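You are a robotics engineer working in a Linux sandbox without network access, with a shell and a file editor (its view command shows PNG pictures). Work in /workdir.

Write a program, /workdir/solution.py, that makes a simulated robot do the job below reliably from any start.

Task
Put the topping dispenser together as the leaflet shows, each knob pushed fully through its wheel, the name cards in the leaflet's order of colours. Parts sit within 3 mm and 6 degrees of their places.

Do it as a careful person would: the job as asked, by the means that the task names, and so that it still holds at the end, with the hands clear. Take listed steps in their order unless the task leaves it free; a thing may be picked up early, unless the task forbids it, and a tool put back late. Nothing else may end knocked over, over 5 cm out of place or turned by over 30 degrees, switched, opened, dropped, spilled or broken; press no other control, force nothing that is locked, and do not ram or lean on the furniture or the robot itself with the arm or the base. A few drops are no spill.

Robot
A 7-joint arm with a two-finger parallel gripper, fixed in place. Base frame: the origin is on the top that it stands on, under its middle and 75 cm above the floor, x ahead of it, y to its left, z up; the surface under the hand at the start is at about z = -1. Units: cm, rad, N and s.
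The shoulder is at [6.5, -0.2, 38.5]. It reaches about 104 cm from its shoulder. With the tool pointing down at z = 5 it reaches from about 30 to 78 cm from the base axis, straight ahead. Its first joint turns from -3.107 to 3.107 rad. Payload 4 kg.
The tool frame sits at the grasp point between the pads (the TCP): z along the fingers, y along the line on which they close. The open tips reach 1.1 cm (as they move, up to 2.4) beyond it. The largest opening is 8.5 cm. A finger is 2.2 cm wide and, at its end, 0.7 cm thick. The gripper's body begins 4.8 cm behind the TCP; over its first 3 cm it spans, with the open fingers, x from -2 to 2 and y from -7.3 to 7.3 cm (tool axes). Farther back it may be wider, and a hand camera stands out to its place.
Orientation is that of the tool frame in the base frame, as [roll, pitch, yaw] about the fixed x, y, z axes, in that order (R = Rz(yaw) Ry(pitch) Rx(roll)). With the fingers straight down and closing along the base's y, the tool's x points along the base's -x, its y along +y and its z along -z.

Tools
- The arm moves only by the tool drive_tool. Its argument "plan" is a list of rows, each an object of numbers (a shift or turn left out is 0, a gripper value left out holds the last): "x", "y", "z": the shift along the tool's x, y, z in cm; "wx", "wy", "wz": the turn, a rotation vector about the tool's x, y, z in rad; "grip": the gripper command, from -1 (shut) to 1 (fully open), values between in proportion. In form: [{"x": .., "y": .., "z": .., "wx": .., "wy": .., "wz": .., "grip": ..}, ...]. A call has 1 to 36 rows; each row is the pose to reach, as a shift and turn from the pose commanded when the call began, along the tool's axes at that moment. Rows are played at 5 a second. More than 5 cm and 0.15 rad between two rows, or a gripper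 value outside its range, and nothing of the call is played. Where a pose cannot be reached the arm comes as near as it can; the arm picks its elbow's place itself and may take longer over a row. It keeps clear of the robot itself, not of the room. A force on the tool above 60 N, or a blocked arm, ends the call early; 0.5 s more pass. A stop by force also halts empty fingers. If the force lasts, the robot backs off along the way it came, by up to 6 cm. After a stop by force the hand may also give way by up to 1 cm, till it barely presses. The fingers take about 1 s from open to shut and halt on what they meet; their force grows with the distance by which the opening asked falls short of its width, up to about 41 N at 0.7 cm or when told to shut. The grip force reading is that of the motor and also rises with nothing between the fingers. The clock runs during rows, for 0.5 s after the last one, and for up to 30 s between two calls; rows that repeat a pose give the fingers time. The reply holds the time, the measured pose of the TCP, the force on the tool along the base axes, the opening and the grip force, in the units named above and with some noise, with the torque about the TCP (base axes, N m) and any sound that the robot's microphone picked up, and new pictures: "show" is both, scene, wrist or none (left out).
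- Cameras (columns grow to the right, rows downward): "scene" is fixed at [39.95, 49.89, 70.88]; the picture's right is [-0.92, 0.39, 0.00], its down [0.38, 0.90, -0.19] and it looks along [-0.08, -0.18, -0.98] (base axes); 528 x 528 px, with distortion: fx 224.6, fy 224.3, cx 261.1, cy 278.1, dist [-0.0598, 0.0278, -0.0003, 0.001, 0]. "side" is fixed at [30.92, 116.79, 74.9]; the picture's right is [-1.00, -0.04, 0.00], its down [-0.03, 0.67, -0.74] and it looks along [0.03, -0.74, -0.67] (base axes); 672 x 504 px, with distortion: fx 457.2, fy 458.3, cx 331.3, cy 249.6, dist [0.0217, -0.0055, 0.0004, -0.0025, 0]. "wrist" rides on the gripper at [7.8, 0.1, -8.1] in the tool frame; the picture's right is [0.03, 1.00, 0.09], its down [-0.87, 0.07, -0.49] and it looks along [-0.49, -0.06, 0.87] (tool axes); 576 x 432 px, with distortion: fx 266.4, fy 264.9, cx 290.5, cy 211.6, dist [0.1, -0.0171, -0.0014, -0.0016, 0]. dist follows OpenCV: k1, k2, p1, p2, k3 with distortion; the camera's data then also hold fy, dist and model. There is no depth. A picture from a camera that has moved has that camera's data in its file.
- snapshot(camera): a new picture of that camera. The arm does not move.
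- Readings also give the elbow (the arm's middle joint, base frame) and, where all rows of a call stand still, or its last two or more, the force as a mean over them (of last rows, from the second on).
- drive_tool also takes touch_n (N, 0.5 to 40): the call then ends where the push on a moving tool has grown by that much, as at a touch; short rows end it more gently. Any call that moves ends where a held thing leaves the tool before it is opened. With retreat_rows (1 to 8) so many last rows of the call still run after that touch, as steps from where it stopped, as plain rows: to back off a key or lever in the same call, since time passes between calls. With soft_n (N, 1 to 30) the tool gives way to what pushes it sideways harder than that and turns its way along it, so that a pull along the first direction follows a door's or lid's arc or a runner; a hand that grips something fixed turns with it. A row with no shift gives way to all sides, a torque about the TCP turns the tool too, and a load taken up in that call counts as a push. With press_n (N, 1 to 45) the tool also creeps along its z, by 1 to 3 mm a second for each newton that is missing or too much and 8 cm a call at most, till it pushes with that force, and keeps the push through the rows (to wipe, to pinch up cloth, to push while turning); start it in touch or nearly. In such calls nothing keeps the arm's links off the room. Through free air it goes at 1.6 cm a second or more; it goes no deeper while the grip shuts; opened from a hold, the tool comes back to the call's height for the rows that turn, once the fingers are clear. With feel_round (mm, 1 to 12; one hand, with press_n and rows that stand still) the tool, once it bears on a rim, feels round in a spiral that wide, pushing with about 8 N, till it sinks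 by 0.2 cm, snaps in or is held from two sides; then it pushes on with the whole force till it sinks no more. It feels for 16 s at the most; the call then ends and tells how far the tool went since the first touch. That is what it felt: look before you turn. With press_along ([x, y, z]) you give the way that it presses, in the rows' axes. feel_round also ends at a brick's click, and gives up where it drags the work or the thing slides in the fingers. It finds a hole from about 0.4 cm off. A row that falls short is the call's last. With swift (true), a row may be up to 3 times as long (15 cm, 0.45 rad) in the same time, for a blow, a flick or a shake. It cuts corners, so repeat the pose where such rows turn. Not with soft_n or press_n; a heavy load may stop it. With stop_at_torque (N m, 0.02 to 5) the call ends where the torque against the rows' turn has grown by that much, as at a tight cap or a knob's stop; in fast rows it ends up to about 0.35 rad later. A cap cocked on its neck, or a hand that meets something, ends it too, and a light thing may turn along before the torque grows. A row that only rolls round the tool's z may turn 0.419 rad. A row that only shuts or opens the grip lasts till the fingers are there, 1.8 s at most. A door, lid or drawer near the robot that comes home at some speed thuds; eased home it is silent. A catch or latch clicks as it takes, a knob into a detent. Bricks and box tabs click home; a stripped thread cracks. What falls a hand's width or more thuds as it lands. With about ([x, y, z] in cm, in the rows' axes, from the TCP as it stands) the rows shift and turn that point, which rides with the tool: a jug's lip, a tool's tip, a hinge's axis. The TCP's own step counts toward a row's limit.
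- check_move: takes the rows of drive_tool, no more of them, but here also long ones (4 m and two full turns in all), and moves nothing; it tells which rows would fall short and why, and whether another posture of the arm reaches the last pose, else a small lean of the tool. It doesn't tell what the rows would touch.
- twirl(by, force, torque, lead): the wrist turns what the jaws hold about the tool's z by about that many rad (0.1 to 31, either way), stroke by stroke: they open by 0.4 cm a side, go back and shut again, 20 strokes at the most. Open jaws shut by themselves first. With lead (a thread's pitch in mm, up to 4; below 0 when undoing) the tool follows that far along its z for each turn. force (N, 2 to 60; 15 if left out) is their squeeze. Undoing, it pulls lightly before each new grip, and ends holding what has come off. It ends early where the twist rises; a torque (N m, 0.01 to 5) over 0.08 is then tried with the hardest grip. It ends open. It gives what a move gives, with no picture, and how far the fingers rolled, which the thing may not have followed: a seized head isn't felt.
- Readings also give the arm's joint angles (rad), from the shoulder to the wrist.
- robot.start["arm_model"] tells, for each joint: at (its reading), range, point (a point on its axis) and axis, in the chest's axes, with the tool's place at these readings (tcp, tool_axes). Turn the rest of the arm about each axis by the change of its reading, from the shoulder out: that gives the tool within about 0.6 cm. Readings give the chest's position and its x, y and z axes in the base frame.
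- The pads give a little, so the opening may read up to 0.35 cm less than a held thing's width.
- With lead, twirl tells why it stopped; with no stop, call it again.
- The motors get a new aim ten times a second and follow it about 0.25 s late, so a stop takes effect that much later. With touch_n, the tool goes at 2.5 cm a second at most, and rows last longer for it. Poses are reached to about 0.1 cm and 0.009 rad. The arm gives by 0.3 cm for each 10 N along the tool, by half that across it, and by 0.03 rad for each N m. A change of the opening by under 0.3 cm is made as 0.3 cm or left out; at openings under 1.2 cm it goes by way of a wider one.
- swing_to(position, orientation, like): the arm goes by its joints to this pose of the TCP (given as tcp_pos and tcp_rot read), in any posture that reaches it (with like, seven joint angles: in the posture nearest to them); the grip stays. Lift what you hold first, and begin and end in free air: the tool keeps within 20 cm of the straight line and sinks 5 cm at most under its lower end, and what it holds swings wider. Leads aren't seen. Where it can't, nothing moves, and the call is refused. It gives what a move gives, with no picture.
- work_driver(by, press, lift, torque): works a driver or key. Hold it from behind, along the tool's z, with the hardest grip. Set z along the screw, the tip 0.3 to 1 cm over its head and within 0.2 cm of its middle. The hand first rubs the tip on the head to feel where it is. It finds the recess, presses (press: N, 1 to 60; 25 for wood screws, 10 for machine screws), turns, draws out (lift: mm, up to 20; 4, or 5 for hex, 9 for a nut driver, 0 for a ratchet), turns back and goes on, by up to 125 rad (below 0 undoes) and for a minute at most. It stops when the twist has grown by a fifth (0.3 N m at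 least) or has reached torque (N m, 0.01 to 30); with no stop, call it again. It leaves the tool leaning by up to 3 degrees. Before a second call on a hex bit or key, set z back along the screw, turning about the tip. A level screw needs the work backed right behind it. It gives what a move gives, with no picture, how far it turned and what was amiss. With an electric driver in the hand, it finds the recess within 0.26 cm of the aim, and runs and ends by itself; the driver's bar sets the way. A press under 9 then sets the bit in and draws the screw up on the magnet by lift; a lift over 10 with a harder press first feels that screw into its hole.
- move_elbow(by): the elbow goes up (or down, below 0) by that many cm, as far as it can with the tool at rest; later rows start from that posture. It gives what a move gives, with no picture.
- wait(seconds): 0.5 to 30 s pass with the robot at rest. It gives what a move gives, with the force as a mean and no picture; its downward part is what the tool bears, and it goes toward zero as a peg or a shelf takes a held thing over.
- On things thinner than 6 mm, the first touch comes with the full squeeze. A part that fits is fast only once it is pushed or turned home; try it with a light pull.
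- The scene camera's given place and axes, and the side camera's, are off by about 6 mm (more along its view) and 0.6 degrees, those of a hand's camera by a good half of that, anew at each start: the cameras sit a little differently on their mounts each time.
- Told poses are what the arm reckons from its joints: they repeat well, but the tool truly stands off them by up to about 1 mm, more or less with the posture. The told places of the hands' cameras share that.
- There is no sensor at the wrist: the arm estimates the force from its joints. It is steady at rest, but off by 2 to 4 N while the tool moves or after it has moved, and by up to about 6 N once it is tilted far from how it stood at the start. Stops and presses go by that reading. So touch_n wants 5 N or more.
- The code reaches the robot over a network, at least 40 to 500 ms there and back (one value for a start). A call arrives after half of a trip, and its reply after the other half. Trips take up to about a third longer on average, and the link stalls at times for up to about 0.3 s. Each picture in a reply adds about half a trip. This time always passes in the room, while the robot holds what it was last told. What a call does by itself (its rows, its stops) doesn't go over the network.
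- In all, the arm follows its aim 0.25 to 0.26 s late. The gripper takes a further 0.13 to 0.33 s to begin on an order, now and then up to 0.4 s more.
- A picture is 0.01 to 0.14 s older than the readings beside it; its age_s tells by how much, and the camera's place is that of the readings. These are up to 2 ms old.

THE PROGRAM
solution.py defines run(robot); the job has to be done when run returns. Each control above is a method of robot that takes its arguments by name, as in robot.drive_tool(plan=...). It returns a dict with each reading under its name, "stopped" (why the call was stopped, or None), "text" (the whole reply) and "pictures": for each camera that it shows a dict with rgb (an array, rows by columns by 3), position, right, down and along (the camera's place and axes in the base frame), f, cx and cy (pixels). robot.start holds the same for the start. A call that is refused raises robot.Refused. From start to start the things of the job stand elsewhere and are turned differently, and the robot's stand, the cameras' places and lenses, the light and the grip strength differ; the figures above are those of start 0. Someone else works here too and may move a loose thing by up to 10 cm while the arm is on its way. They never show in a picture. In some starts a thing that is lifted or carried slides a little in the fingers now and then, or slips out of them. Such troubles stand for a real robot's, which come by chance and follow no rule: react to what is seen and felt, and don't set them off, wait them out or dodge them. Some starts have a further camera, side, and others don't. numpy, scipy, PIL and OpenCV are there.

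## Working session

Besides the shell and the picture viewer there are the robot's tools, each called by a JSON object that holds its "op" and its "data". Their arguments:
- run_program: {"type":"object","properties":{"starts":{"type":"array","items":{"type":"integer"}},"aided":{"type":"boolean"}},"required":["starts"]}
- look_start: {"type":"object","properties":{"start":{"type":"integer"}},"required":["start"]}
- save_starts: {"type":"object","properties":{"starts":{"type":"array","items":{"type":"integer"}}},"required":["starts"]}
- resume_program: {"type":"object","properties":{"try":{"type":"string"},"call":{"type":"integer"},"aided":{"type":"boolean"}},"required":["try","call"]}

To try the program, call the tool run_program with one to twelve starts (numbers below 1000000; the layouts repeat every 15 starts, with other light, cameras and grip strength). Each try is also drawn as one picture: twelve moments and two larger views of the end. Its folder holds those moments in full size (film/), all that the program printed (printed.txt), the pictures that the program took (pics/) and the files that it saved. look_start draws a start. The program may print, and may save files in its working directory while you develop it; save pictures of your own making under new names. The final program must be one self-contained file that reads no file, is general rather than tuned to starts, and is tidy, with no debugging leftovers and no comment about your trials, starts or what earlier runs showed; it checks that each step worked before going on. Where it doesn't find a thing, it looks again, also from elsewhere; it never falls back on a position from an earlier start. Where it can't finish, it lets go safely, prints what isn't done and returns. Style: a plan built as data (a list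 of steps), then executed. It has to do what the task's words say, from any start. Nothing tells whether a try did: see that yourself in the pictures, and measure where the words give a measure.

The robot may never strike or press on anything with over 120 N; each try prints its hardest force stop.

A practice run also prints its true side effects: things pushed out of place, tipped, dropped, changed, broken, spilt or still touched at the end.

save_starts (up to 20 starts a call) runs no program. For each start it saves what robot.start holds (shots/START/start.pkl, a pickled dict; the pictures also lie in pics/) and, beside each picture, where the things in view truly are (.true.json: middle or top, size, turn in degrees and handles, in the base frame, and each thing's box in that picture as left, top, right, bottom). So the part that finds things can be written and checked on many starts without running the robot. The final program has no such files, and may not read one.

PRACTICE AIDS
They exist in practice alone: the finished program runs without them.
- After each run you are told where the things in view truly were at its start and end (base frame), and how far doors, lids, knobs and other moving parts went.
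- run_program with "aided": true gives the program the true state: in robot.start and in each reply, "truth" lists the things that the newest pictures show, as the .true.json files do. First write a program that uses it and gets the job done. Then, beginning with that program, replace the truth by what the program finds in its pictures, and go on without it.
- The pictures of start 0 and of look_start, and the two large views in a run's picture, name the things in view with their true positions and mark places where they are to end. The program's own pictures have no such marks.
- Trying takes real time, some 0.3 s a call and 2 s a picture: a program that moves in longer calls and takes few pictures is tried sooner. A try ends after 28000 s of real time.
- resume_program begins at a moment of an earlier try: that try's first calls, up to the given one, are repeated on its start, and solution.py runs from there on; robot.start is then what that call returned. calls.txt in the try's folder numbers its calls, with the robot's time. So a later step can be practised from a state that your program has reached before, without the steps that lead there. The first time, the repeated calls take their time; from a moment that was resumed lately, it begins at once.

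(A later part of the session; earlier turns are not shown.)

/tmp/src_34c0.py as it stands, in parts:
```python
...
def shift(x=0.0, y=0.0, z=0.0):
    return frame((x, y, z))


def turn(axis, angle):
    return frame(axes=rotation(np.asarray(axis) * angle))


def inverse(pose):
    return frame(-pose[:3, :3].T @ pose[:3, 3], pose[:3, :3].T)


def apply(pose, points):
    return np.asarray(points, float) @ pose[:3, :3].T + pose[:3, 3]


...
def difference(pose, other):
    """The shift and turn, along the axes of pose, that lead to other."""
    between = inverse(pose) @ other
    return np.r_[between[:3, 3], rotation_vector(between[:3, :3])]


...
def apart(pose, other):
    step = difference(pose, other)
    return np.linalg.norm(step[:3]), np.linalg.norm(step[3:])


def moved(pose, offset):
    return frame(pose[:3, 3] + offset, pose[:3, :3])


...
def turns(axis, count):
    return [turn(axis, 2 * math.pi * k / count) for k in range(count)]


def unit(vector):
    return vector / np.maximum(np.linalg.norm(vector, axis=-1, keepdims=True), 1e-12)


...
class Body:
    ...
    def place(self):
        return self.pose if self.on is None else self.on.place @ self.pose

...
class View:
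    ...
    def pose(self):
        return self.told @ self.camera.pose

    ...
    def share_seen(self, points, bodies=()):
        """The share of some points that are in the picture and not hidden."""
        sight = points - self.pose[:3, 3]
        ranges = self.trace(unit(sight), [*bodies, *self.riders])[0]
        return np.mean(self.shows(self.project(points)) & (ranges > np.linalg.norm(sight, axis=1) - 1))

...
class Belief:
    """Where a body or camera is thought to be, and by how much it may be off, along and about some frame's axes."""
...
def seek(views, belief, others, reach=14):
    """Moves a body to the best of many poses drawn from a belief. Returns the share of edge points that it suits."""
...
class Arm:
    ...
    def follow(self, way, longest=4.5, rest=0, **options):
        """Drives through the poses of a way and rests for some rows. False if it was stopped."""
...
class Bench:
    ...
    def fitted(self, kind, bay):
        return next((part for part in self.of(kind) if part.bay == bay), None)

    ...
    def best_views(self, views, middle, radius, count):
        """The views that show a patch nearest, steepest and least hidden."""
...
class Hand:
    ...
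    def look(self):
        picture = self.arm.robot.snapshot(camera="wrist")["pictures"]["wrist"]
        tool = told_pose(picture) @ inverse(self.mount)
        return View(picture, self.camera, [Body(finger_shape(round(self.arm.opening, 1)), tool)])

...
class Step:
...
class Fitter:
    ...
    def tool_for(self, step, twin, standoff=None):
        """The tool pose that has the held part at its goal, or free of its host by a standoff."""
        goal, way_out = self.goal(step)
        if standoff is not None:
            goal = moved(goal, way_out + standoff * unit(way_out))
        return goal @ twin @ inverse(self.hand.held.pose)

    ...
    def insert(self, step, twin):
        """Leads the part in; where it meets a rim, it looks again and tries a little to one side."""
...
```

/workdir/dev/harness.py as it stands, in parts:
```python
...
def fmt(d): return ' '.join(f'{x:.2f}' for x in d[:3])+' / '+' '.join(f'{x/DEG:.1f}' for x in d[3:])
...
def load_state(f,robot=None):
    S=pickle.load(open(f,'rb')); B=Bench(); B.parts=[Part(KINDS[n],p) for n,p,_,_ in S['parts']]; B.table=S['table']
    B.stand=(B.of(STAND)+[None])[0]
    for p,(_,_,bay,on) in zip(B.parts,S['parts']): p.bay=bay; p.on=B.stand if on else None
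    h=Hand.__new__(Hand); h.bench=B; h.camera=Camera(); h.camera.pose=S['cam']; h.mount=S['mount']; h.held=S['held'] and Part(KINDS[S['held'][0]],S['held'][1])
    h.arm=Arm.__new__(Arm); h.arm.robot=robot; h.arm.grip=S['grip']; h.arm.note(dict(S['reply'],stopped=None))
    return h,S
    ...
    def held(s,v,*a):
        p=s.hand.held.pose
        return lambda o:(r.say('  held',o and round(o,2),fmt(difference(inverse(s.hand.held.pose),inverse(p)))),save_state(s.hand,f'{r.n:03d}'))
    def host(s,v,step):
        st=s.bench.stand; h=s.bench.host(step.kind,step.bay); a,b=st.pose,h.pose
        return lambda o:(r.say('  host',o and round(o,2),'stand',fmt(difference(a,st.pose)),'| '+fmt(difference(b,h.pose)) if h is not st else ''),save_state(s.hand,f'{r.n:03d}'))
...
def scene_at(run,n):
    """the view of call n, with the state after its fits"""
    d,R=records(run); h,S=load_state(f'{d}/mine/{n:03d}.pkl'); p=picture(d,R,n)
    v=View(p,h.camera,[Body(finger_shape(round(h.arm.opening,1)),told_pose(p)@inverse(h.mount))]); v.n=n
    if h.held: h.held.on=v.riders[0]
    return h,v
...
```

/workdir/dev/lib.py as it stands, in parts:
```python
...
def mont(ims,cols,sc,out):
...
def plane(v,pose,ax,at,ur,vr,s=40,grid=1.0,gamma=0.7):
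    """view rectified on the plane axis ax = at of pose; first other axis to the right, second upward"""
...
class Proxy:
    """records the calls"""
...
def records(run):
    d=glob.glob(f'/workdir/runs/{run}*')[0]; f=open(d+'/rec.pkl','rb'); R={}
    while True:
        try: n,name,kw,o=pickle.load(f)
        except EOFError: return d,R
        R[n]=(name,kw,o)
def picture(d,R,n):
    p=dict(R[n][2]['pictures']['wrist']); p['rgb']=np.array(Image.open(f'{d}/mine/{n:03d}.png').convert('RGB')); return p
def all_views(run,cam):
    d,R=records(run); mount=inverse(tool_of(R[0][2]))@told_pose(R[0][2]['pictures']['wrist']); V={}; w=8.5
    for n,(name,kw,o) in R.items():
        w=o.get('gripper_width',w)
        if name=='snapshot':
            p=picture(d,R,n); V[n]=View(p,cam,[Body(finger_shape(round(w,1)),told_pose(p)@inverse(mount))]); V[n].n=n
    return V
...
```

View /workdir/v/a.png

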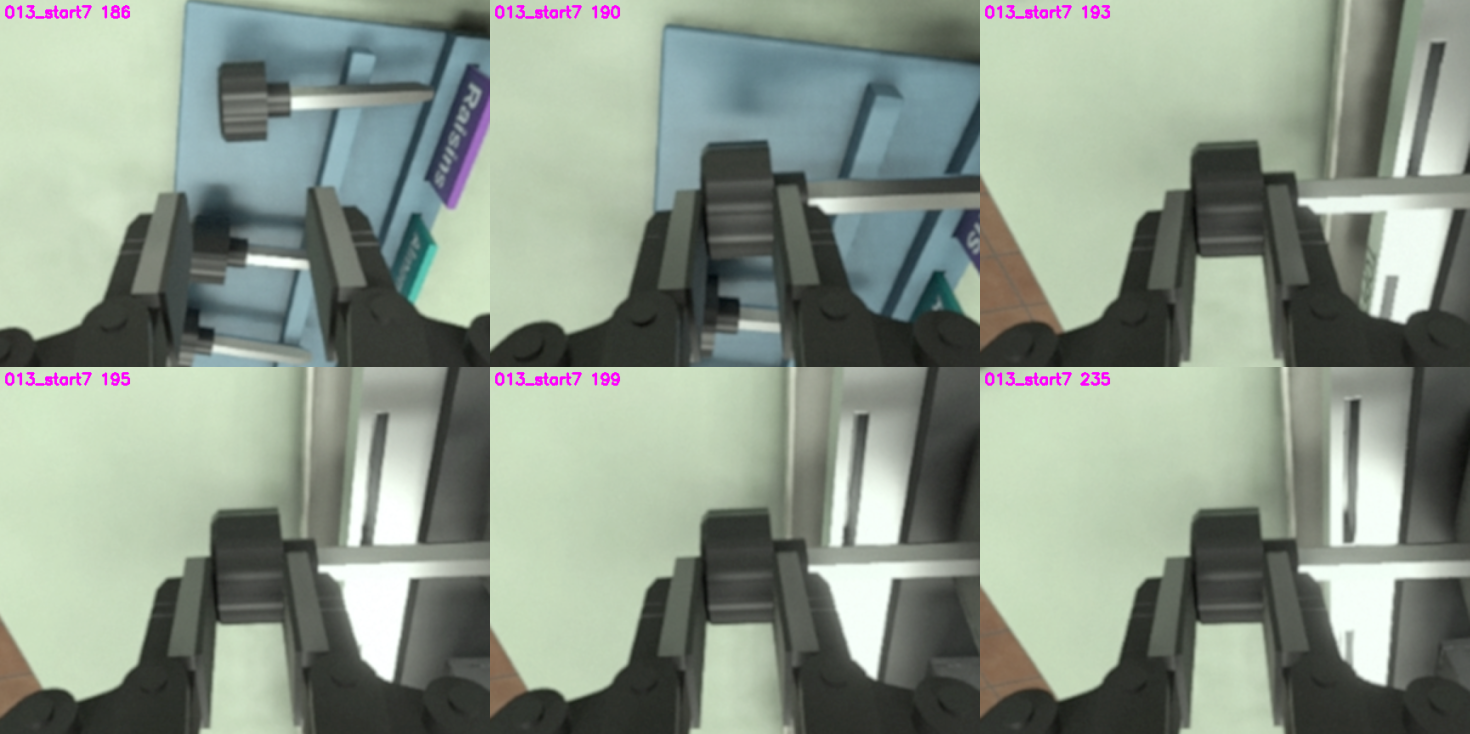

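```bash
cd /workdir/dev; cat >> harness.py <<'E'
def crops(run,ns,box,sc=2,cols=3,out='a.png',gamma=0.8):
    d,R=records(run); ims=[]
    for n in ns:
        im=np.ascontiguousarray(picture(d,R,n)['rgb'][box[1]:box[3],box[0]:box[2]]); im=cv2.resize(im,None,fx=sc,fy=sc,interpolation=cv2.INTER_CUBIC); im=(255*(im/255.)**gamma).astype(np.uint8); cv2.putText(im,f'{n}',(5,20),0,0.6,(255,0,255),2); ims.append(im)
    mont(ims,cols,1,out)
E
python -c "
from harness import *
crops('013_start7',[195,199,235],(330,170,576,400),2)"; grep -n "196 \|197 \|198 " ../runs/013_start7/log.txt | cut -c1-140
```

```text
249:[196 433s]     drive_tool 2  [40.7   3.78 14.32] F [-2.2, 1.5, -1.1] w 1.86 35.7 
250:[197 436s]     drive_tool 26 {'touch_n': 8} [39.67  3.97 14.45] F [2.2, 0.3, -1.4] w 1.86 35.4 stopped in row 10: the force on the tool 
251:[198 438s]     drive_tool 4  [40.51  3.78 14.32] F [-3.6, 1.5, -1.8] w 1.86 36.0 
```

View /workdir/v/a.png

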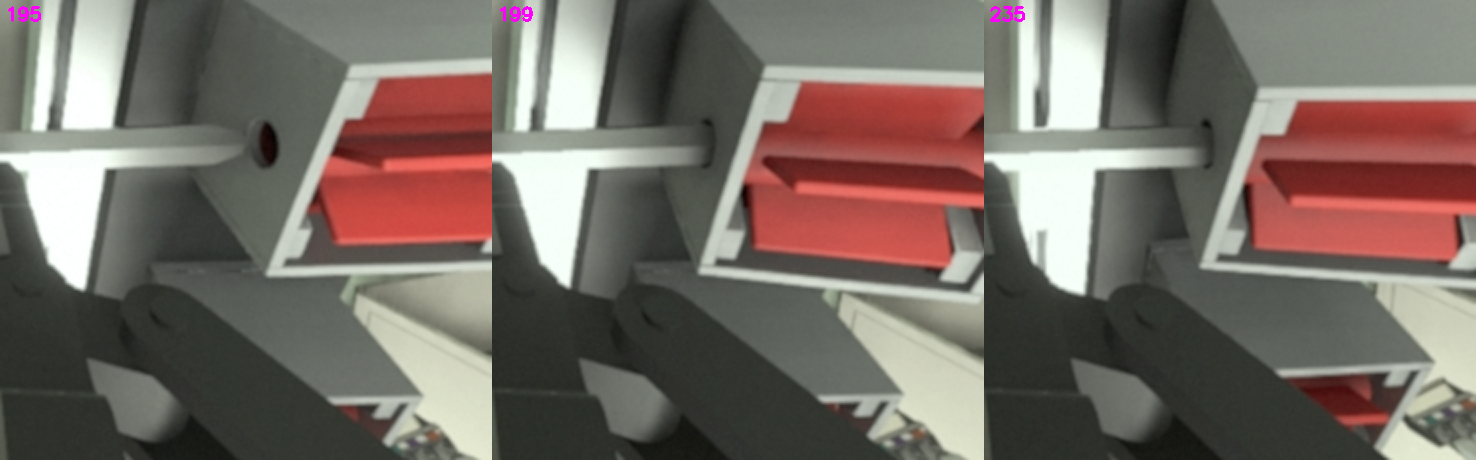

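```bash
cd /workdir; cp solution.py dev/full.py; cat > solution.py <<'E'
import sys
sys.path.insert(0,'/workdir/dev')
from harness import *
def run(robot):
  r=Proxy(robot,195); h,S=load_state('/workdir/runs/013_start7/mine/195.pkl',r); r.hand=h; F=Fitter(h); arm=h.arm; step=Step(KNOB,-1)
  tw=min(KNOB.twins,key=lambda t:apart(F.tool_for(step,t),arm.pose)[1]); A=h.bench.stand.pose[:3,:3]; ch=h.bench.host(KNOB,-1); wh=h.bench.fitted(WHEEL,-1); c0,w0=ch.pose,wh.pose
  for d in [-0.2,0.3,0.5,0.7,0.8,0.9,1.0,1.1,1.2,1.3,1.4,1.5,1.6,1.7,1.8,2.0,2.2,2.4,2.6]:
    t=F.tool_for(step,tw,-d); arm.follow([t],0.1,rest=4); f=np.array(arm.reply['mean force'])@A
    v=h.look(); h.held.on=v.riders[0]; P=h.bench.parts+[h.held]
    for p in (ch,wh):
        b=Belief(p,0.1,2.5); seek([v],b,P); a=fit([(v,p)],[b],P)
    print(d,f.round(1),((arm.pose-t)[:3,3]@A).round(2),fmt(difference(c0,ch.pose)),'|',fmt(difference(w0,wh.pose)).split('/')[1],file=r.log)
    if abs(f[1])>18: break
E
```

```text
(no output)
```

{"op": "resume_program", "data": {"try": "013_start7", "call": 195}}

```text
start 7: the program crashed; ended at 480 s after 29 calls; force stops 0; side effects: td knob0 is still touched; picture: runs/014_start7/film.png
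truly, at the start (base frame, cm): topping dispenser stand middle [32.8, 15.6, 3.5], turned 81.0 degrees; crumb catcher middle [49.2, 14.8, 0.0], turned 91.0 degrees; granola name card middle [31.9, 54.5, 1.3], turned -84.0 degrees; wheel chute middle [51.6, 49.6, 2.5], turned 91.0 degrees; portion wheel middle [25.1, 59.7, 1.2], turned 93.0 degrees; dispenser knob middle [39.6, 39.0, 1.4], turned 106.0 degrees; topping hopper middle [48.6, -24.5, 4.9], turned 62.0 degrees; hopper lid middle [48.9, -7.0, 0.8], turned 98.0 degrees; raisins name card middle [33.5, 39.3, 1.3], turned -83.0 degrees; wheel chute middle [25.1, 47.9, 2.5], turned 95.0 degrees; portion wheel middle [26.7, 40.4, 1.2], turned 91.0 degrees; dispenser knob middle [39.3, 47.6, 1.4], turned 96.0 degrees; topping hopper middle [35.4, -22.5, 4.9], turned 87.0 degrees; hopper lid middle [36.2, -8.2, 0.8], turned 93.0 degrees; almonds name card middle [32.7, 46.9, 1.3], turned -84.0 degrees; wheel chute middle [51.6, 40.6, 2.5], turned 79.0 degrees
truly, at the end (base frame, cm): topping dispenser stand middle [32.8, 15.6, 3.5], turned 81.0 degrees; crumb catcher middle [33.9, 15.3, 0.6], turned 81.0 degrees; granola name card middle [31.9, 54.5, 1.3], turned -84.0 degrees; wheel chute middle [33.2, 26.2, 9.5], turned 81.0 degrees; portion wheel middle [31.6, 15.8, 11.2], turned 81.0 degrees; dispenser knob middle [33.9, 5.0, 13.7], turned 81.0 degrees; topping hopper middle [48.6, -24.5, 4.9], turned 62.0 degrees; hopper lid middle [48.9, -7.0, 0.8], turned 98.0 degrees; raisins name card middle [33.5, 39.3, 1.3], turned -83.0 degrees; wheel chute middle [29.0, 5.7, 10.3], turned 81.0 degrees; portion wheel middle [28.3, 5.9, 12.0], turned 76.0 degrees; dispenser knob middle [39.3, 47.6, 1.4], turned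 96.0 degrees; topping hopper middle [35.4, -22.5, 4.9], turned 87.0 degrees; hopper lid middle [36.2, -8.2, 0.8], turned 93.0 degrees; almonds name card middle [32.7, 46.9, 1.3], turned -84.0 degrees; wheel chute middle [31.5, 15.9, 9.5], turned 81.0 degrees
Traceback (most recent call last):
  File "solution.py", line 8, in run
    t=F.tool_for(step,tw,-d); arm.follow([t],0.1,rest=4); f=np.array(arm.reply['mean force'])@A
                                                                     ~~~~~~~~~^^^^^^^^^^^^^^
KeyError: 'mean force'
```

```bash
cd /workdir; d=$(ls -d runs/* | tail -1); echo $d; grep -v drive_tool $d/log.txt
```

```text
runs/014_start7
-0.2 [-0.1  1.9 -0.8] [ 0.01  0.01 -0.  ] 0.01 0.00 0.01 / -0.1 0.2 -0.0 |  -0.5 1.2 -0.1
0.3 [ 0.5  0.2 -0.5] [ 0.    0.04 -0.04] 0.03 0.00 0.01 / -0.1 0.1 -0.1 |  -0.5 1.3 -0.2
0.5 [-0.3  0.4 -0.5] [-0.02 -0.01  0.01] 0.03 0.00 -0.01 / -0.1 -0.0 -0.1 |  -0.4 1.4 -0.1
0.7 [-0.1 -2.4 -0.5] [ 0.   -0.11  0.05] 0.02 0.04 -0.01 / -0.5 -0.0 -0.2 |  -0.7 1.6 -0.3
0.8 [-0.9 -5.7  1.6] [-0.01 -0.24  0.1 ] 0.04 0.05 0.02 / -1.0 0.0 -0.2 |  -1.4 1.9 -0.4
0.9 [-2.  -5.4  3.2] [ 0.01 -0.33  0.18] 0.08 0.05 0.06 / -1.9 0.0 -0.2 |  -2.4 2.2 -0.5
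1.0 [-2.1 -6.6  2.4] [-0.04 -0.38  0.27] 0.10 0.02 0.11 / -3.4 -0.1 -0.1 |  -3.9 2.5 -0.7
1.1 [-1.7 -6.4  4.1] [-0.02 -0.47  0.3 ] 0.11 -0.01 0.20 / -5.3 -0.2 -0.1 |  -5.9 2.5 -0.9
1.2 [-1.2 -8.7  6.4] [-0.04 -0.54  0.33] 0.11 -0.06 0.29 / -7.1 -0.2 -0.1 |  -7.6 2.9 -1.0
1.3 [-2.7 -9.9  5.7] [-0.02 -0.58  0.37] 0.12 -0.10 0.40 / -9.1 -0.2 -0.1 |  -9.7 3.3 -1.3
1.4 [-2.6 -8.9  6.5] [-0.01 -0.6   0.37] 0.12 -0.13 0.53 / -11.7 -0.1 -0.1 |  -11.0 4.0 -0.4
1.5 [-3.7 -8.8  6.6] [-0.02 -0.6   0.45] 0.16 -0.16 0.67 / -14.5 -0.2 -0.2 |  -10.8 4.8 2.9
1.6 [-4.3 -9.5 10.4] [-0.03 -0.56  0.43] 0.16 -0.20 0.79 / -17.3 -0.2 -0.1 |  -12.3 10.5 2.7
1.7 [-3.3 -4.3  4.9] [-0.02 -0.19  0.27] 0.13 -0.16 0.94 / -19.8 -0.2 0.0 |  -13.9 11.5 5.4
```

```bash
cd /workdir/dev; python -c "
from harness import *
d,R=records('014_start7')
for n,(nm,kw,o) in R.items():
    if nm!='snapshot': print(n,o['tcp_rot'],o['moment'],o['gripper_width'],o['stopped'],[l for l in o['text'].split('\n') if 'sound' in l or 'click' in l])
crops('014_start7',[197,199,201,203,207,213,217,221,223],(340,170,576,340),2)"
```

```text
195 [3.14, 0.009, -1.728] [-0.04, -0.13, 0.2] 1.86 None []
196 [3.14, 0.009, -1.728] [-0.17, -0.38, 0.05] 1.86 None []
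198 [3.14, 0.009, -1.728] [-0.19, -0.07, 0.24] 1.86 None []
200 [-3.138, 0.008, -1.733] [0.03, -0.18, 0.19] 1.86 None []
202 [-3.137, 0.008, -1.735] [0.1, -0.03, 0.22] 1.86 None []
204 [-3.128, 0.012, -1.735] [0.17, -0.13, 0.21] 1.86 None []
206 [-3.117, 0.01, -1.733] [0.13, -0.2, 0.18] 1.86 None []
208 [-3.098, 0.011, -1.733] [-0.06, -0.18, 0.08] 1.86 None []
210 [-3.074, 0.01, -1.731] [-0.08, -0.26, 0.14] 1.94 None []
212 [-3.034, 0.01, -1.733] [-0.36, -0.03, 0.25] 1.94 None []
214 [-3.002, 0.012, -1.729] [-0.07, 0.08, 0.11] 1.94 None []
216 [-2.976, 0.014, -1.726] [0.1, -0.04, 0.17] 1.94 None []
218 [-2.925, 0.014, -1.726] [0.0, -0.03, 0.26] 1.94 None []
220 [-2.88, 0.018, -1.726] [-0.22, 0.14, 0.18] 1.94 None []
222 [-2.843, 0.007, -1.724] [-0.29, 0.08, 0.25] 1.94 None []
224 [-2.843, 0.004, -1.724] [-0.34, -0.05, 0.34] 1.94 None []
```

View /workdir/v/a.png

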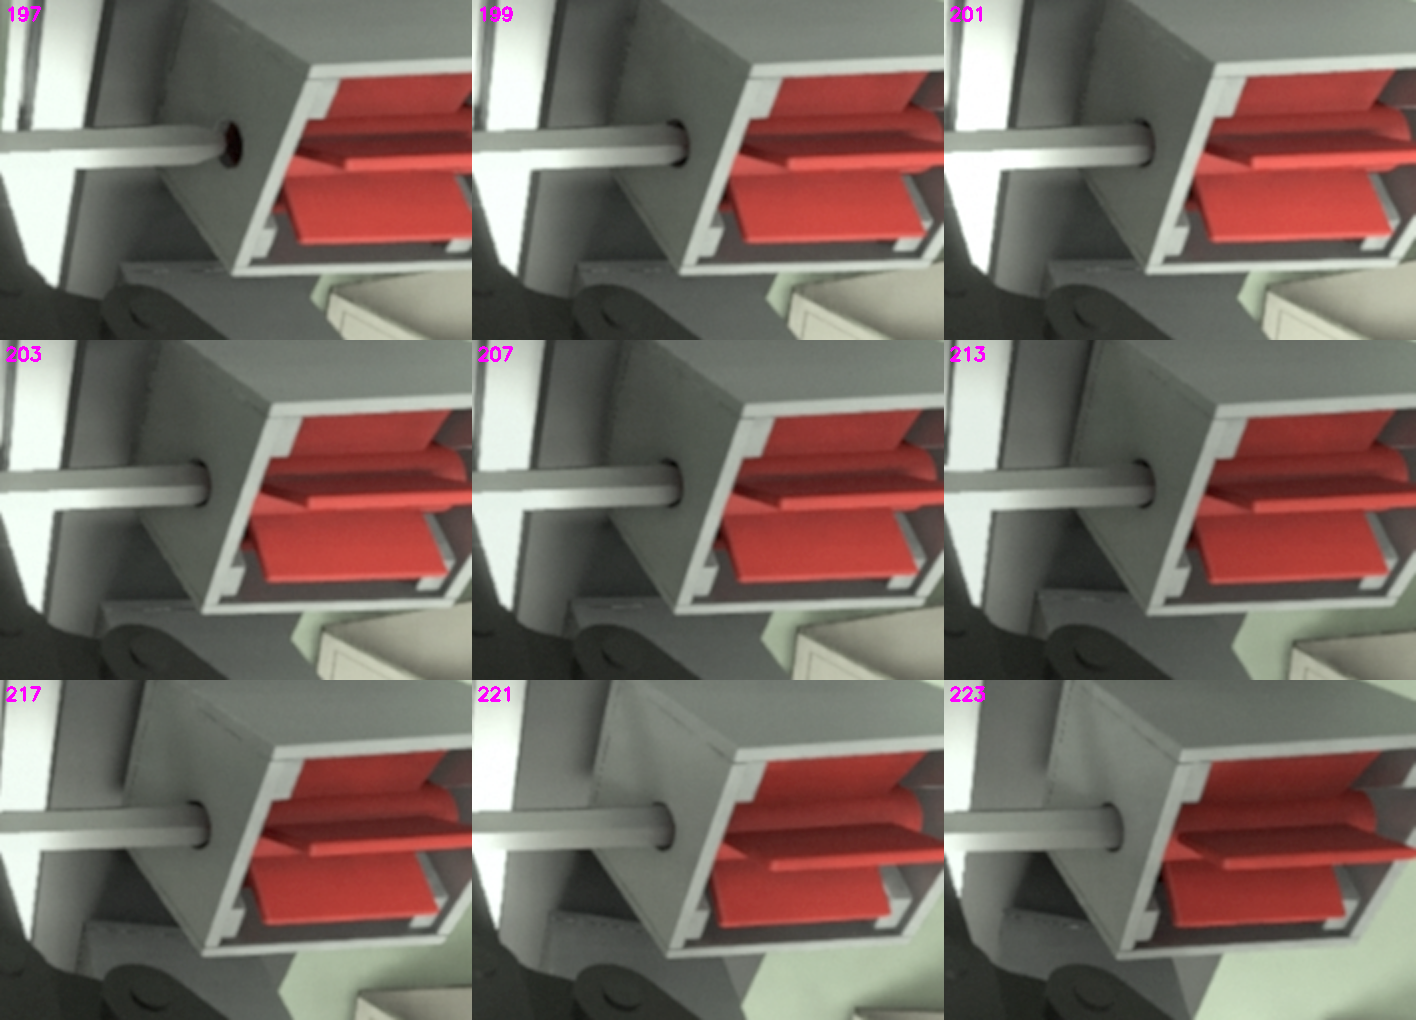

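```bash
cd /workdir/dev; cat > t15.py <<'E'
from harness import *
ims=[]
for n in (193,195):
    h,v=scene_at('013_start7',n); P=h.held.place; e=apply(inverse(P),v.pose[:3,3]); P=P@turn(Y,math.atan2(e[0],e[2]))@turn(Z,math.pi/2)
    ims.append(plane(v,P,2,0,(-5,6.5),(-2.2,2.2),60,0.5))
# wheel ends
for run in ('013_start7','013_start12','012_start10'):
    d,R=records(run); h,S=load_state(f'{d}/mine/step0.pkl'); V=all_views(run,h.camera); n4=(load_state(f'{d}/mine/step4.pkl')[1]['n'] if os.path.exists(f'{d}/mine/step4.pkl') else 999); C=[]
    for w in h.bench.of(WHEEL):
        for tw in turns(Z,2):
            for n,v in V.items():
                e=apply(inverse(w.place@tw),v.pose[:3,3])
                if n<n4 and v.share_seen(apply(w.place@tw,[(0,-2.4,0),(0,-3,1)]),h.bench.parts)>0.9: C.append((-unit(e)[1]/np.linalg.norm(e)**1.5,v,w.place@tw))
    for c,v,P in sorted(C,key=lambda c:-c[0])[:2]: ims.append(plane(v,P,1,-2.4,(-1.5,1.5),(-1.5,1.5),76,0.5,0.6))
mont([np.hstack(ims[:2]),np.hstack(ims[2:])],1,1,'a.png')
E
python t15.py
```

```text
(no output)
```

View /workdir/v/a.png

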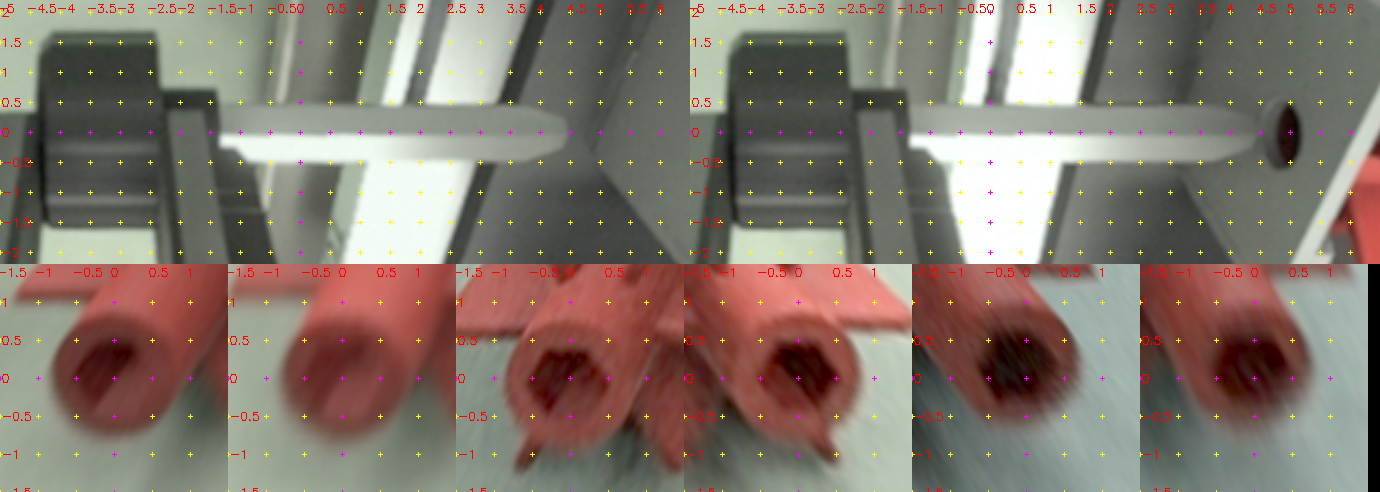

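```bash
cd /workdir; cat > solution.py <<'E'
import sys
sys.path.insert(0,'/workdir/dev')
from harness import *
def run(robot):
  r=Proxy(robot,195); h,S=load_state('/workdir/runs/013_start7/mine/195.pkl',r); r.hand=h; F=Fitter(h); arm=h.arm; step=Step(KNOB,-1)
  tw=min(KNOB.twins,key=lambda t:apart(F.tool_for(step,t),arm.pose)[1]); A=h.bench.stand.pose[:3,:3]; ch=h.bench.host(KNOB,-1); wh=h.bench.fitted(WHEEL,-1); c0,w0=ch.pose,wh.pose
  t0=moved(F.tool_for(step,tw,0),0.17*Z)
  for d in [-0.2,0.3,0.5,0.7,0.8,0.9,1.0,1.1,1.2,1.3,1.4,1.5,1.7,2.0,2.5,3,3.5,4,4.5,4.7]:
    t=moved(t0,d*A[:,1]); arm.follow([t],0.1,rest=4); f=np.array(arm.reply.get('mean force',arm.reply['force']))@A
    v=h.look(); h.held.on=v.riders[0]; P=h.bench.parts+[h.held]
    for p in (ch,wh):
        b=Belief(p,0.1,2.5); seek([v],b,P); a=fit([(v,p)],[b],P)
    print(d,f.round(1),((arm.pose-t)[:3,3]@A).round(2),fmt(difference(c0,ch.pose)),'|',fmt(difference(w0,wh.pose)),file=r.log)
    if abs(f[1])>9: break
E
```

```text
(no output)
```

{"op": "resume_program", "data": {"try": "013_start7", "call": 195}}

```text
start 7: the program ran to its end; ended at 466 s after 26 calls; force stops 0; side effects: td knob0 is still touched; picture: runs/015_start7/film.png
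truly, at the start (base frame, cm): topping dispenser stand middle [32.8, 15.6, 3.5], turned 81.0 degrees; crumb catcher middle [49.2, 14.8, 0.0], turned 91.0 degrees; granola name card middle [31.9, 54.5, 1.3], turned -84.0 degrees; wheel chute middle [51.6, 49.6, 2.5], turned 91.0 degrees; portion wheel middle [25.1, 59.7, 1.2], turned 93.0 degrees; dispenser knob middle [39.6, 39.0, 1.4], turned 106.0 degrees; topping hopper middle [48.6, -24.5, 4.9], turned 62.0 degrees; hopper lid middle [48.9, -7.0, 0.8], turned 98.0 degrees; raisins name card middle [33.5, 39.3, 1.3], turned -83.0 degrees; wheel chute middle [25.1, 47.9, 2.5], turned 95.0 degrees; portion wheel middle [26.7, 40.4, 1.2], turned 91.0 degrees; dispenser knob middle [39.3, 47.6, 1.4], turned 96.0 degrees; topping hopper middle [35.4, -22.5, 4.9], turned 87.0 degrees; hopper lid middle [36.2, -8.2, 0.8], turned 93.0 degrees; almonds name card middle [32.7, 46.9, 1.3], turned -84.0 degrees; wheel chute middle [51.6, 40.6, 2.5], turned 79.0 degrees
truly, at the end (base frame, cm): topping dispenser stand middle [32.8, 15.6, 3.5], turned 81.0 degrees; crumb catcher middle [33.9, 15.3, 0.6], turned 81.0 degrees; granola name card middle [31.9, 54.5, 1.3], turned -84.0 degrees; wheel chute middle [33.1, 26.1, 9.5], turned 81.0 degrees; portion wheel middle [31.5, 15.9, 11.3], turned 81.0 degrees; dispenser knob middle [35.8, 4.6, 11.8], turned 81.0 degrees; topping hopper middle [48.6, -24.5, 4.9], turned 62.0 degrees; hopper lid middle [48.9, -7.0, 0.8], turned 98.0 degrees; raisins name card middle [33.5, 39.3, 1.3], turned -83.0 degrees; wheel chute middle [29.6, 5.6, 9.7], turned 81.0 degrees; portion wheel middle [29.5, 5.6, 11.5], turned 80.0 degrees; dispenser knob middle [39.3, 47.6, 1.4], turned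 96.0 degrees; topping hopper middle [35.4, -22.5, 4.9], turned 87.0 degrees; hopper lid middle [36.2, -8.2, 0.8], turned 93.0 degrees; almonds name card middle [32.7, 46.9, 1.3], turned -84.0 degrees; wheel chute middle [31.4, 15.9, 9.5], turned 81.0 degrees
```

```bash
cd /workdir; d=$(ls -d runs/* | tail -1); echo $d; grep -v drive_tool $d/log.txt
```

```text
runs/015_start7
-0.2 [ 1.   1.4 -0.5] [-0.01  0.06  0.01] 0.02 0.00 0.01 / -0.0 0.2 -0.0 | 0.03 0.02 0.04 / -0.5 1.3 -0.2
0.3 [ 0.7  0.5 -1.9] [-0.   -0.02 -0.01] 0.04 0.01 0.01 / -0.1 0.1 -0.1 | 0.02 0.03 0.05 / -0.5 1.4 -0.2
0.5 [ 0.5  1.5 -1.4] [-0.04  0.03  0.05] 0.04 0.02 -0.01 / -0.2 0.0 -0.1 | 0.00 0.02 0.05 / -0.4 1.6 -0.1
0.7 [-0.5 -1.5  0.3] [-0.01 -0.11  0.06] 0.07 0.04 0.01 / -0.6 0.0 -0.2 | -0.00 0.06 0.10 / -0.9 1.9 -0.3
0.8 [-0.2 -2.   0.8] [-0.01 -0.16  0.14] 0.07 0.06 0.02 / -1.2 -0.0 -0.2 | -0.02 0.11 0.13 / -1.6 2.0 -0.4
0.9 [-0.1 -2.6  1.4] [-0.01 -0.25  0.14] 0.07 0.06 0.02 / -1.3 -0.1 -0.3 | -0.02 0.11 0.13 / -1.7 2.2 -0.5
1.0 [-1.5 -4.3  2.9] [ 0.03 -0.32  0.17] 0.08 0.05 0.03 / -1.7 -0.0 -0.2 | -0.02 0.14 0.15 / -2.2 2.5 -0.5
1.1 [-1.2 -4.   4.1] [ 0.   -0.31  0.25] 0.10 0.04 0.09 / -3.0 -0.1 -0.2 | -0.02 0.20 0.24 / -3.6 2.5 -0.7
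1.2 [-3.  -5.1  4.5] [ 0.03 -0.39  0.25] 0.10 0.03 0.11 / -3.2 -0.1 -0.1 | -0.03 0.22 0.27 / -4.0 2.7 -0.9
1.3 [ 0.7 -6.6  5.4] [-0.01 -0.4   0.32] 0.09 0.01 0.16 / -4.0 -0.1 -0.1 | -0.05 0.26 0.31 / -4.7 2.9 -0.9
1.4 [-0.8 -7.2  6.3] [ 0.01 -0.49  0.31] 0.07 0.00 0.17 / -4.1 -0.1 -0.1 | -0.06 0.27 0.32 / -4.9 3.3 -1.0
1.5 [-0.4 -7.8  6.5] [ 0.02 -0.55  0.32] 0.08 -0.01 0.19 / -4.5 -0.0 -0.1 | -0.07 0.28 0.34 / -5.2 3.6 -1.0
1.7 [ -1.3 -10.1   5.5] [ 0.02 -0.61  0.41] 0.09 -0.03 0.25 / -5.9 -0.1 -0.1 | -0.09 0.35 0.41 / -6.5 4.1 -1.1
```

```bash
cd /workdir; cat > solution.py <<'E'
import sys
sys.path.insert(0,'/workdir/dev')
from harness import *
def run(robot):
 r=Proxy(robot,195); h,S=load_state('/workdir/runs/013_start7/mine/195.pkl',r); r.hand=h; F=Fitter(h); arm=h.arm; step=Step(KNOB,-1)
 tw=min(KNOB.twins,key=lambda t:apart(F.tool_for(step,t),arm.pose)[1]); A=h.bench.stand.pose[:3,:3]; ch=h.bench.host(KNOB,-1); wh=h.bench.fitted(WHEEL,-1); c0,w0=ch.pose,wh.pose
 T={ph:moved(F.tool_for(step,turn(Y,ph*DEG)@tw,0),0.08*Z) for ph in (30,15,-15,-30)}
 for ph,t0 in T.items():
  arm.follow([moved(arm.aim,(moved(t0,-0.4*A[:,1])-arm.aim)[:3,3]@A[:,1]*A[:,1]),moved(t0,-0.4*A[:,1])],0.3,rest=3); f0=np.array(arm.reply['force'])@A
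  for d in [0.3,0.6,0.8,1.0,1.2,1.5,2.0,2.5,3,3.5,4,4.5,4.7]:
    t=moved(t0,d*A[:,1]); arm.follow([t],0.1,rest=4); f=np.array(arm.reply.get('mean force',arm.reply['force']))@A-f0
    v=h.look(); h.held.on=v.riders[0]; P=h.bench.parts+[h.held]
    for p in (ch,wh):
        b=Belief(p,0.1,2.5); seek([v],b,P); a=fit([(v,p)],[b],P)
    print(r.n,ph,d,f.round(1),((arm.pose-t)[:3,3]@A).round(2),fmt(difference(c0,ch.pose)),'|',fmt(difference(w0,wh.pose)),file=r.log)
    if abs(f[1])>4: break
  else: break
E
cd dev; cat > t15.py <<'E'
from harness import *
ims=[]
h,v=scene_at('013_start7',186); V=all_views('013_start7',h.camera)
for k in h.bench.of(KNOB):
  for v in [V[186]]+h.bench.best_views([V[n] for n in V if n<186],k.middle,4,2):
    P=k.place; e=apply(inverse(P),v.pose[:3,3]); a=math.atan2(e[0],e[2]); P=P@turn(Y,a)@turn(Z,math.pi/2)
    im=plane(v,P,2,0,(-5,5),(-2,2),45,10); cv2.putText(im,f'{v.n} {a/DEG:.0f}',(300,30),0,0.7,(255,0,255),2); ims.append(im)
mont(ims,3,1,'a.png')
E
python t15.py
```

```text
(no output)
```

{"op": "resume_program", "data": {"try": "013_start7", "call": 195}}

```text
start 7: the program ran to its end; ended at 489 s after 34 calls; force stops 0; side effects: td knob0 is still touched; picture: runs/016_start7/film.png
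truly, at the start (base frame, cm): topping dispenser stand middle [32.8, 15.6, 3.5], turned 81.0 degrees; crumb catcher middle [49.2, 14.8, 0.0], turned 91.0 degrees; granola name card middle [31.9, 54.5, 1.3], turned -84.0 degrees; wheel chute middle [51.6, 49.6, 2.5], turned 91.0 degrees; portion wheel middle [25.1, 59.7, 1.2], turned 93.0 degrees; dispenser knob middle [39.6, 39.0, 1.4], turned 106.0 degrees; topping hopper middle [48.6, -24.5, 4.9], turned 62.0 degrees; hopper lid middle [48.9, -7.0, 0.8], turned 98.0 degrees; raisins name card middle [33.5, 39.3, 1.3], turned -83.0 degrees; wheel chute middle [25.1, 47.9, 2.5], turned 95.0 degrees; portion wheel middle [26.7, 40.4, 1.2], turned 91.0 degrees; dispenser knob middle [39.3, 47.6, 1.4], turned 96.0 degrees; topping hopper middle [35.4, -22.5, 4.9], turned 87.0 degrees; hopper lid middle [36.2, -8.2, 0.8], turned 93.0 degrees; almonds name card middle [32.7, 46.9, 1.3], turned -84.0 degrees; wheel chute middle [51.6, 40.6, 2.5], turned 79.0 degrees
truly, at the end (base frame, cm): topping dispenser stand middle [32.8, 15.6, 3.5], turned 81.0 degrees; crumb catcher middle [33.9, 15.3, 0.6], turned 81.0 degrees; granola name card middle [31.9, 54.5, 1.3], turned -84.0 degrees; wheel chute middle [33.1, 26.1, 9.5], turned 81.0 degrees; portion wheel middle [31.5, 15.9, 11.3], turned 81.0 degrees; dispenser knob middle [36.3, 4.5, 11.4], turned 81.0 degrees; topping hopper middle [48.6, -24.5, 4.9], turned 62.0 degrees; hopper lid middle [48.9, -7.0, 0.8], turned 98.0 degrees; raisins name card middle [33.5, 39.3, 1.3], turned -83.0 degrees; wheel chute middle [29.8, 5.5, 9.5], turned 81.0 degrees; portion wheel middle [29.8, 5.6, 11.3], turned 81.0 degrees; dispenser knob middle [39.3, 47.6, 1.4], turned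 96.0 degrees; topping hopper middle [35.4, -22.5, 4.9], turned 87.0 degrees; hopper lid middle [36.2, -8.2, 0.8], turned 93.0 degrees; almonds name card middle [32.7, 46.9, 1.3], turned -84.0 degrees; wheel chute middle [31.5, 15.9, 9.5], turned 81.0 degrees
```

```bash
cd /workdir; d=$(ls -d runs/* | tail -1); echo $d; grep -v drive_tool $d/log.txt
```

```text
runs/016_start7
198 30 0.3 [-0.6 -1.5 -0.8] [-0.05  0.01  0.02] 0.00 0.04 0.02 / -0.0 0.1 0.0 | -0.04 0.08 -0.03 / -0.1 1.8 0.2
200 30 0.6 [-0.4  1.  -1. ] [-0.   -0.06 -0.02] -0.02 0.11 0.06 / 0.2 0.1 -0.2 | -0.06 0.16 -0.03 / 0.2 2.0 0.3
202 30 0.8 [-0.6 -3.4  1.4] [ 0.04 -0.17  0.07] -0.02 0.15 0.09 / -0.3 0.3 0.0 | -0.04 0.23 -0.01 / -0.5 2.1 0.3
204 30 1.0 [-1.7 -4.8  2.9] [ 0.08 -0.3   0.19] -0.02 0.16 0.13 / -1.0 0.3 0.0 | -0.05 0.31 0.02 / -1.3 2.3 0.1
207 15 0.3 [2.3 0.2 0.7] [-0.   -0.01  0.01] 0.04 0.13 0.17 / 3.6 0.1 -0.2 | 0.06 0.33 0.09 / -2.5 2.7 1.3
209 15 0.6 [1.6 0.2 0. ] [-0.03 -0.02  0.02] 0.00 0.15 0.05 / 0.7 0.1 -0.1 | 0.05 0.34 0.06 / -2.4 3.3 -0.0
211 15 0.8 [ 2.7 -3.7  1.4] [-0.   -0.19  0.1 ] 0.03 0.14 0.03 / 0.0 0.1 -0.1 | 0.05 0.36 0.08 / -2.9 4.1 -0.4
213 15 1.0 [ 2.  -6.8  2.8] [ 0.01 -0.33  0.18] 0.06 0.16 0.05 / -0.7 -0.0 -0.1 | 0.07 0.36 0.09 / -3.2 4.7 -0.7
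216 -15 0.3 [-0.8  0.6  0.3] [-0.03 -0.06 -0.02] 0.10 0.14 0.13 / 3.5 -0.1 -0.3 | 0.14 0.35 0.18 / -1.5 8.0 -0.9
218 -15 0.6 [-0.6 -0.9  1.4] [-0.05 -0.02  0.03] 0.07 0.10 -0.01 / 0.0 -0.1 -0.7 | 0.17 0.32 0.22 / -1.0 3.9 -0.8
220 -15 0.8 [-2.  -2.7  1.8] [-0.04 -0.19  0.08] 0.07 0.09 0.00 / -0.7 0.1 -0.2 | 0.24 0.26 0.25 / -1.7 3.2 -1.4
222 -15 1.0 [-1.5 -5.4  2.8] [-0.06 -0.35  0.12] 0.08 0.07 0.02 / -1.2 0.2 -0.1 | 0.23 0.27 0.28 / -2.4 2.9 -0.9
225 -30 0.3 [-0.6 -2.4  0.8] [-0.04 -0.   -0.04] 0.10 0.03 0.05 / 2.1 0.3 -0.4 | 0.20 0.30 0.19 / 0.7 7.4 -1.8
227 -30 0.6 [-1.4 -2.9  0.8] [-0.03 -0.04 -0.03] 0.07 0.05 -0.01 / -0.1 0.1 -0.9 | 0.24 0.18 0.02 / 0.4 9.1 0.1
229 -30 0.8 [-1.9 -5.1  1.1] [-0.06 -0.18  0.04] 0.08 0.03 0.00 / -1.1 0.2 -0.7 | 0.22 0.20 0.06 / -0.4 9.3 0.1
```

View /workdir/v/a.png

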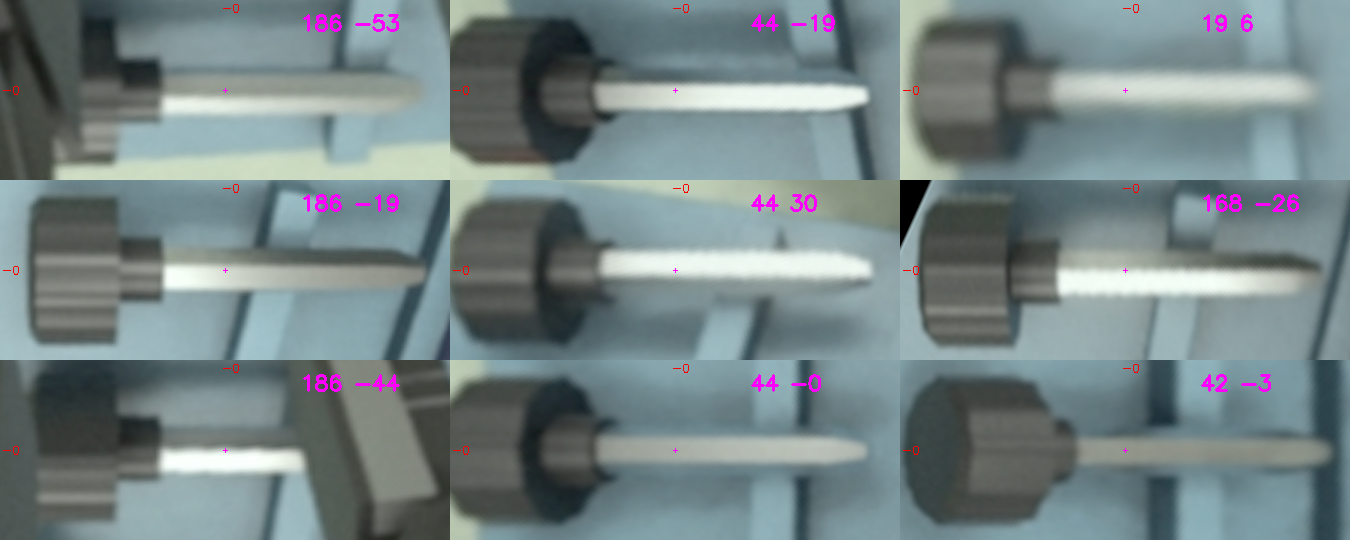

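```bash
cd /workdir/dev; python -c "
from harness import *
h,v=scene_at('013_start7',195); d,R=records('016_start7'); ims=[]; ch=h.bench.host(KNOB,-1)
for n in (198,204,207,213,216,222,225,229):
    v=View(picture(d,R,n),h.camera); e=apply(inverse(ch.place@shift(z=5.1)),v.pose[:3,3]); a=math.atan2(e[0],e[2])
    im=plane(v,ch.place@shift(z=5.1)@turn(Y,a)@turn(Z,math.pi/2),2,0,(-5,3.5),(-3.5,3.5),40,20); cv2.putText(im,f'{n} {a/DEG:.0f}',(5,30),0,0.7,(255,0,255),2); ims.append(im)
mont(ims,4,1,'a.png')
"; grep -A1 -E "^(204|213|222) " ../runs/016_start7/log.txt | grep drive
```

```text
[205 449s]     drive_tool 11  [40.79  4.58 14.32] F [-0.8, -1.8, -0.2] w 1.86 35.5 
[214 464s]     drive_tool 14  [40.56  2.96 14.35] F [-0.7, -0.9, -0.8] w 1.94 35.6 
[223 479s]     drive_tool 11  [40.41  2.22 14.03] F [-2.6, -1.3, -2.4] w 1.94 35.6 
```

View /workdir/v/a.png

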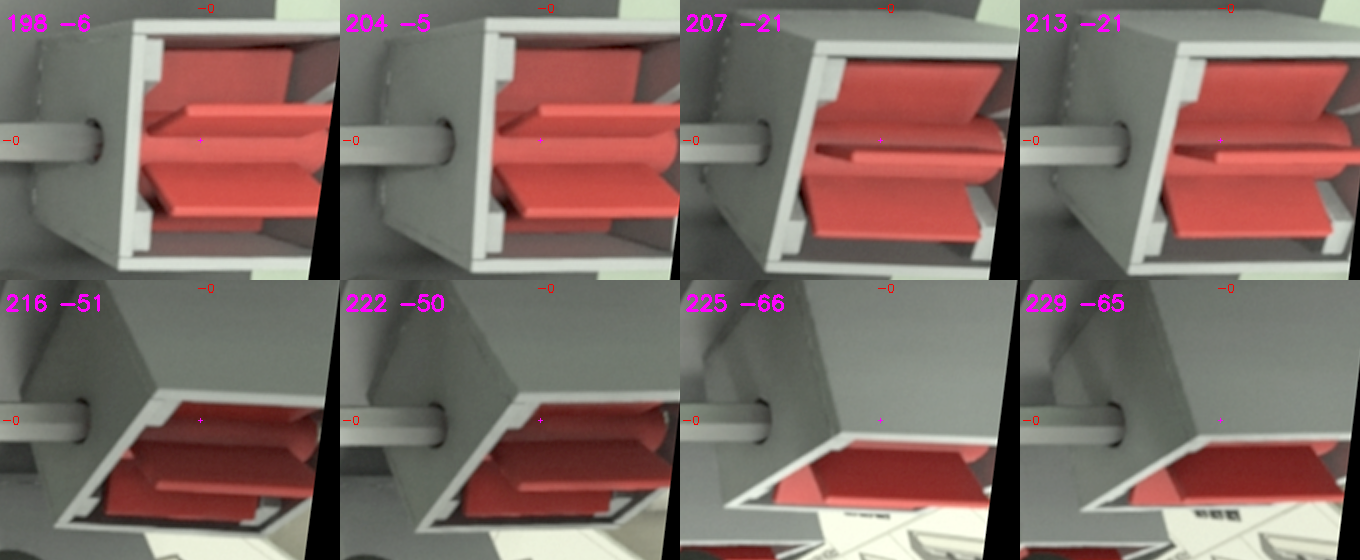

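```bash
cd /workdir; cat > solution.py <<'E'
import sys
sys.path.insert(0,'/workdir/dev')
from harness import *
def run(robot):
  r=Proxy(robot,195); h,S=load_state('/workdir/runs/013_start7/mine/195.pkl',r); r.hand=h; F=Fitter(h); arm=h.arm; step=Step(KNOB,-1); st=h.bench.stand
  tw=min(KNOB.twins,key=lambda t:apart(F.tool_for(step,t),arm.pose)[1]); A=h.bench.stand.pose[:3,:3]; ch=h.bench.host(KNOB,-1); wh=h.bench.fitted(WHEEL,-1); c0,s0=ch.pose,st.pose
  t0=moved(F.tool_for(step,tw,0),0.06*Z); dz=0
  for d in [0.3,0.6]+list(np.arange(0.8,6.0,0.2)):
    t=moved(t0,d*A[:,1]); arm.follow([moved(t,dz*Z)],0.1,rest=4); f=np.array(arm.reply.get('mean force',arm.reply['force']))@A
    v=h.look(); h.held.on=v.riders[0]; P=h.bench.parts+[h.held]; e=(arm.pose-t)[:3,3]@A
    for p,b in ((st,Belief(st,0.15,0.5)),(ch,Belief(ch,0.1,2.5))):
        seek([v],b,P); a=fit([(v,p)],[b],P)
    print(r.n,round(d,1),round(dz,2),f.round(1),e.round(2),fmt(difference(c0,ch.pose)),'|',fmt(difference(s0,st.pose)),file=r.log)
    dz-=e[2]
    if abs(f[1])>30 or apart(s0,st.pose)[0]>0.8 or d+e[1]>4.7: break
E
```

```text
(no output)
```

{"op": "resume_program", "data": {"try": "013_start7", "call": 195}}

```text
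start 7: the program ran to its end; ended at 492 s after 42 calls; force stops 0; side effects: td knob0 is still touched; picture: runs/017_start7/film.png
truly, at the start (base frame, cm): topping dispenser stand middle [32.8, 15.6, 3.5], turned 81.0 degrees; crumb catcher middle [49.2, 14.8, 0.0], turned 91.0 degrees; granola name card middle [31.9, 54.5, 1.3], turned -84.0 degrees; wheel chute middle [51.6, 49.6, 2.5], turned 91.0 degrees; portion wheel middle [25.1, 59.7, 1.2], turned 93.0 degrees; dispenser knob middle [39.6, 39.0, 1.4], turned 106.0 degrees; topping hopper middle [48.6, -24.5, 4.9], turned 62.0 degrees; hopper lid middle [48.9, -7.0, 0.8], turned 98.0 degrees; raisins name card middle [33.5, 39.3, 1.3], turned -83.0 degrees; wheel chute middle [25.1, 47.9, 2.5], turned 95.0 degrees; portion wheel middle [26.7, 40.4, 1.2], turned 91.0 degrees; dispenser knob middle [39.3, 47.6, 1.4], turned 96.0 degrees; topping hopper middle [35.4, -22.5, 4.9], turned 87.0 degrees; hopper lid middle [36.2, -8.2, 0.8], turned 93.0 degrees; almonds name card middle [32.7, 46.9, 1.3], turned -84.0 degrees; wheel chute middle [51.6, 40.6, 2.5], turned 79.0 degrees
truly, at the end (base frame, cm): topping dispenser stand middle [31.9, 15.7, 4.3], turned 81.0 degrees; crumb catcher middle [33.5, 15.4, 1.6], turned 81.0 degrees; granola name card middle [31.9, 54.5, 1.3], turned -84.0 degrees; wheel chute middle [31.3, 26.4, 10.0], turned 81.0 degrees; portion wheel middle [29.3, 16.1, 11.7], turned 83.0 degrees; dispenser knob middle [33.2, 5.1, 11.6], turned 82.0 degrees; topping hopper middle [48.6, -24.5, 4.9], turned 62.0 degrees; hopper lid middle [48.9, -7.0, 0.8], turned 98.0 degrees; raisins name card middle [33.5, 39.3, 1.3], turned -83.0 degrees; wheel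 chute middle [27.9, 5.8, 9.9], turned 81.0 degrees; portion wheel middle [27.5, 5.9, 11.8], turned 79.0 degrees; dispenser knob middle [39.3, 47.6, 1.4], turned 96.0 degrees; topping hopper middle [35.4, -22.5, 4.9], turned 87.0 degrees; hopper lid middle [36.2, -8.2, 0.8], turned 93.0 degrees; almonds name card middle [32.7, 46.9, 1.3], turned -84.0 degrees; wheel chute middle [29.6, 16.2, 10.0], turned 81.0 degrees
```

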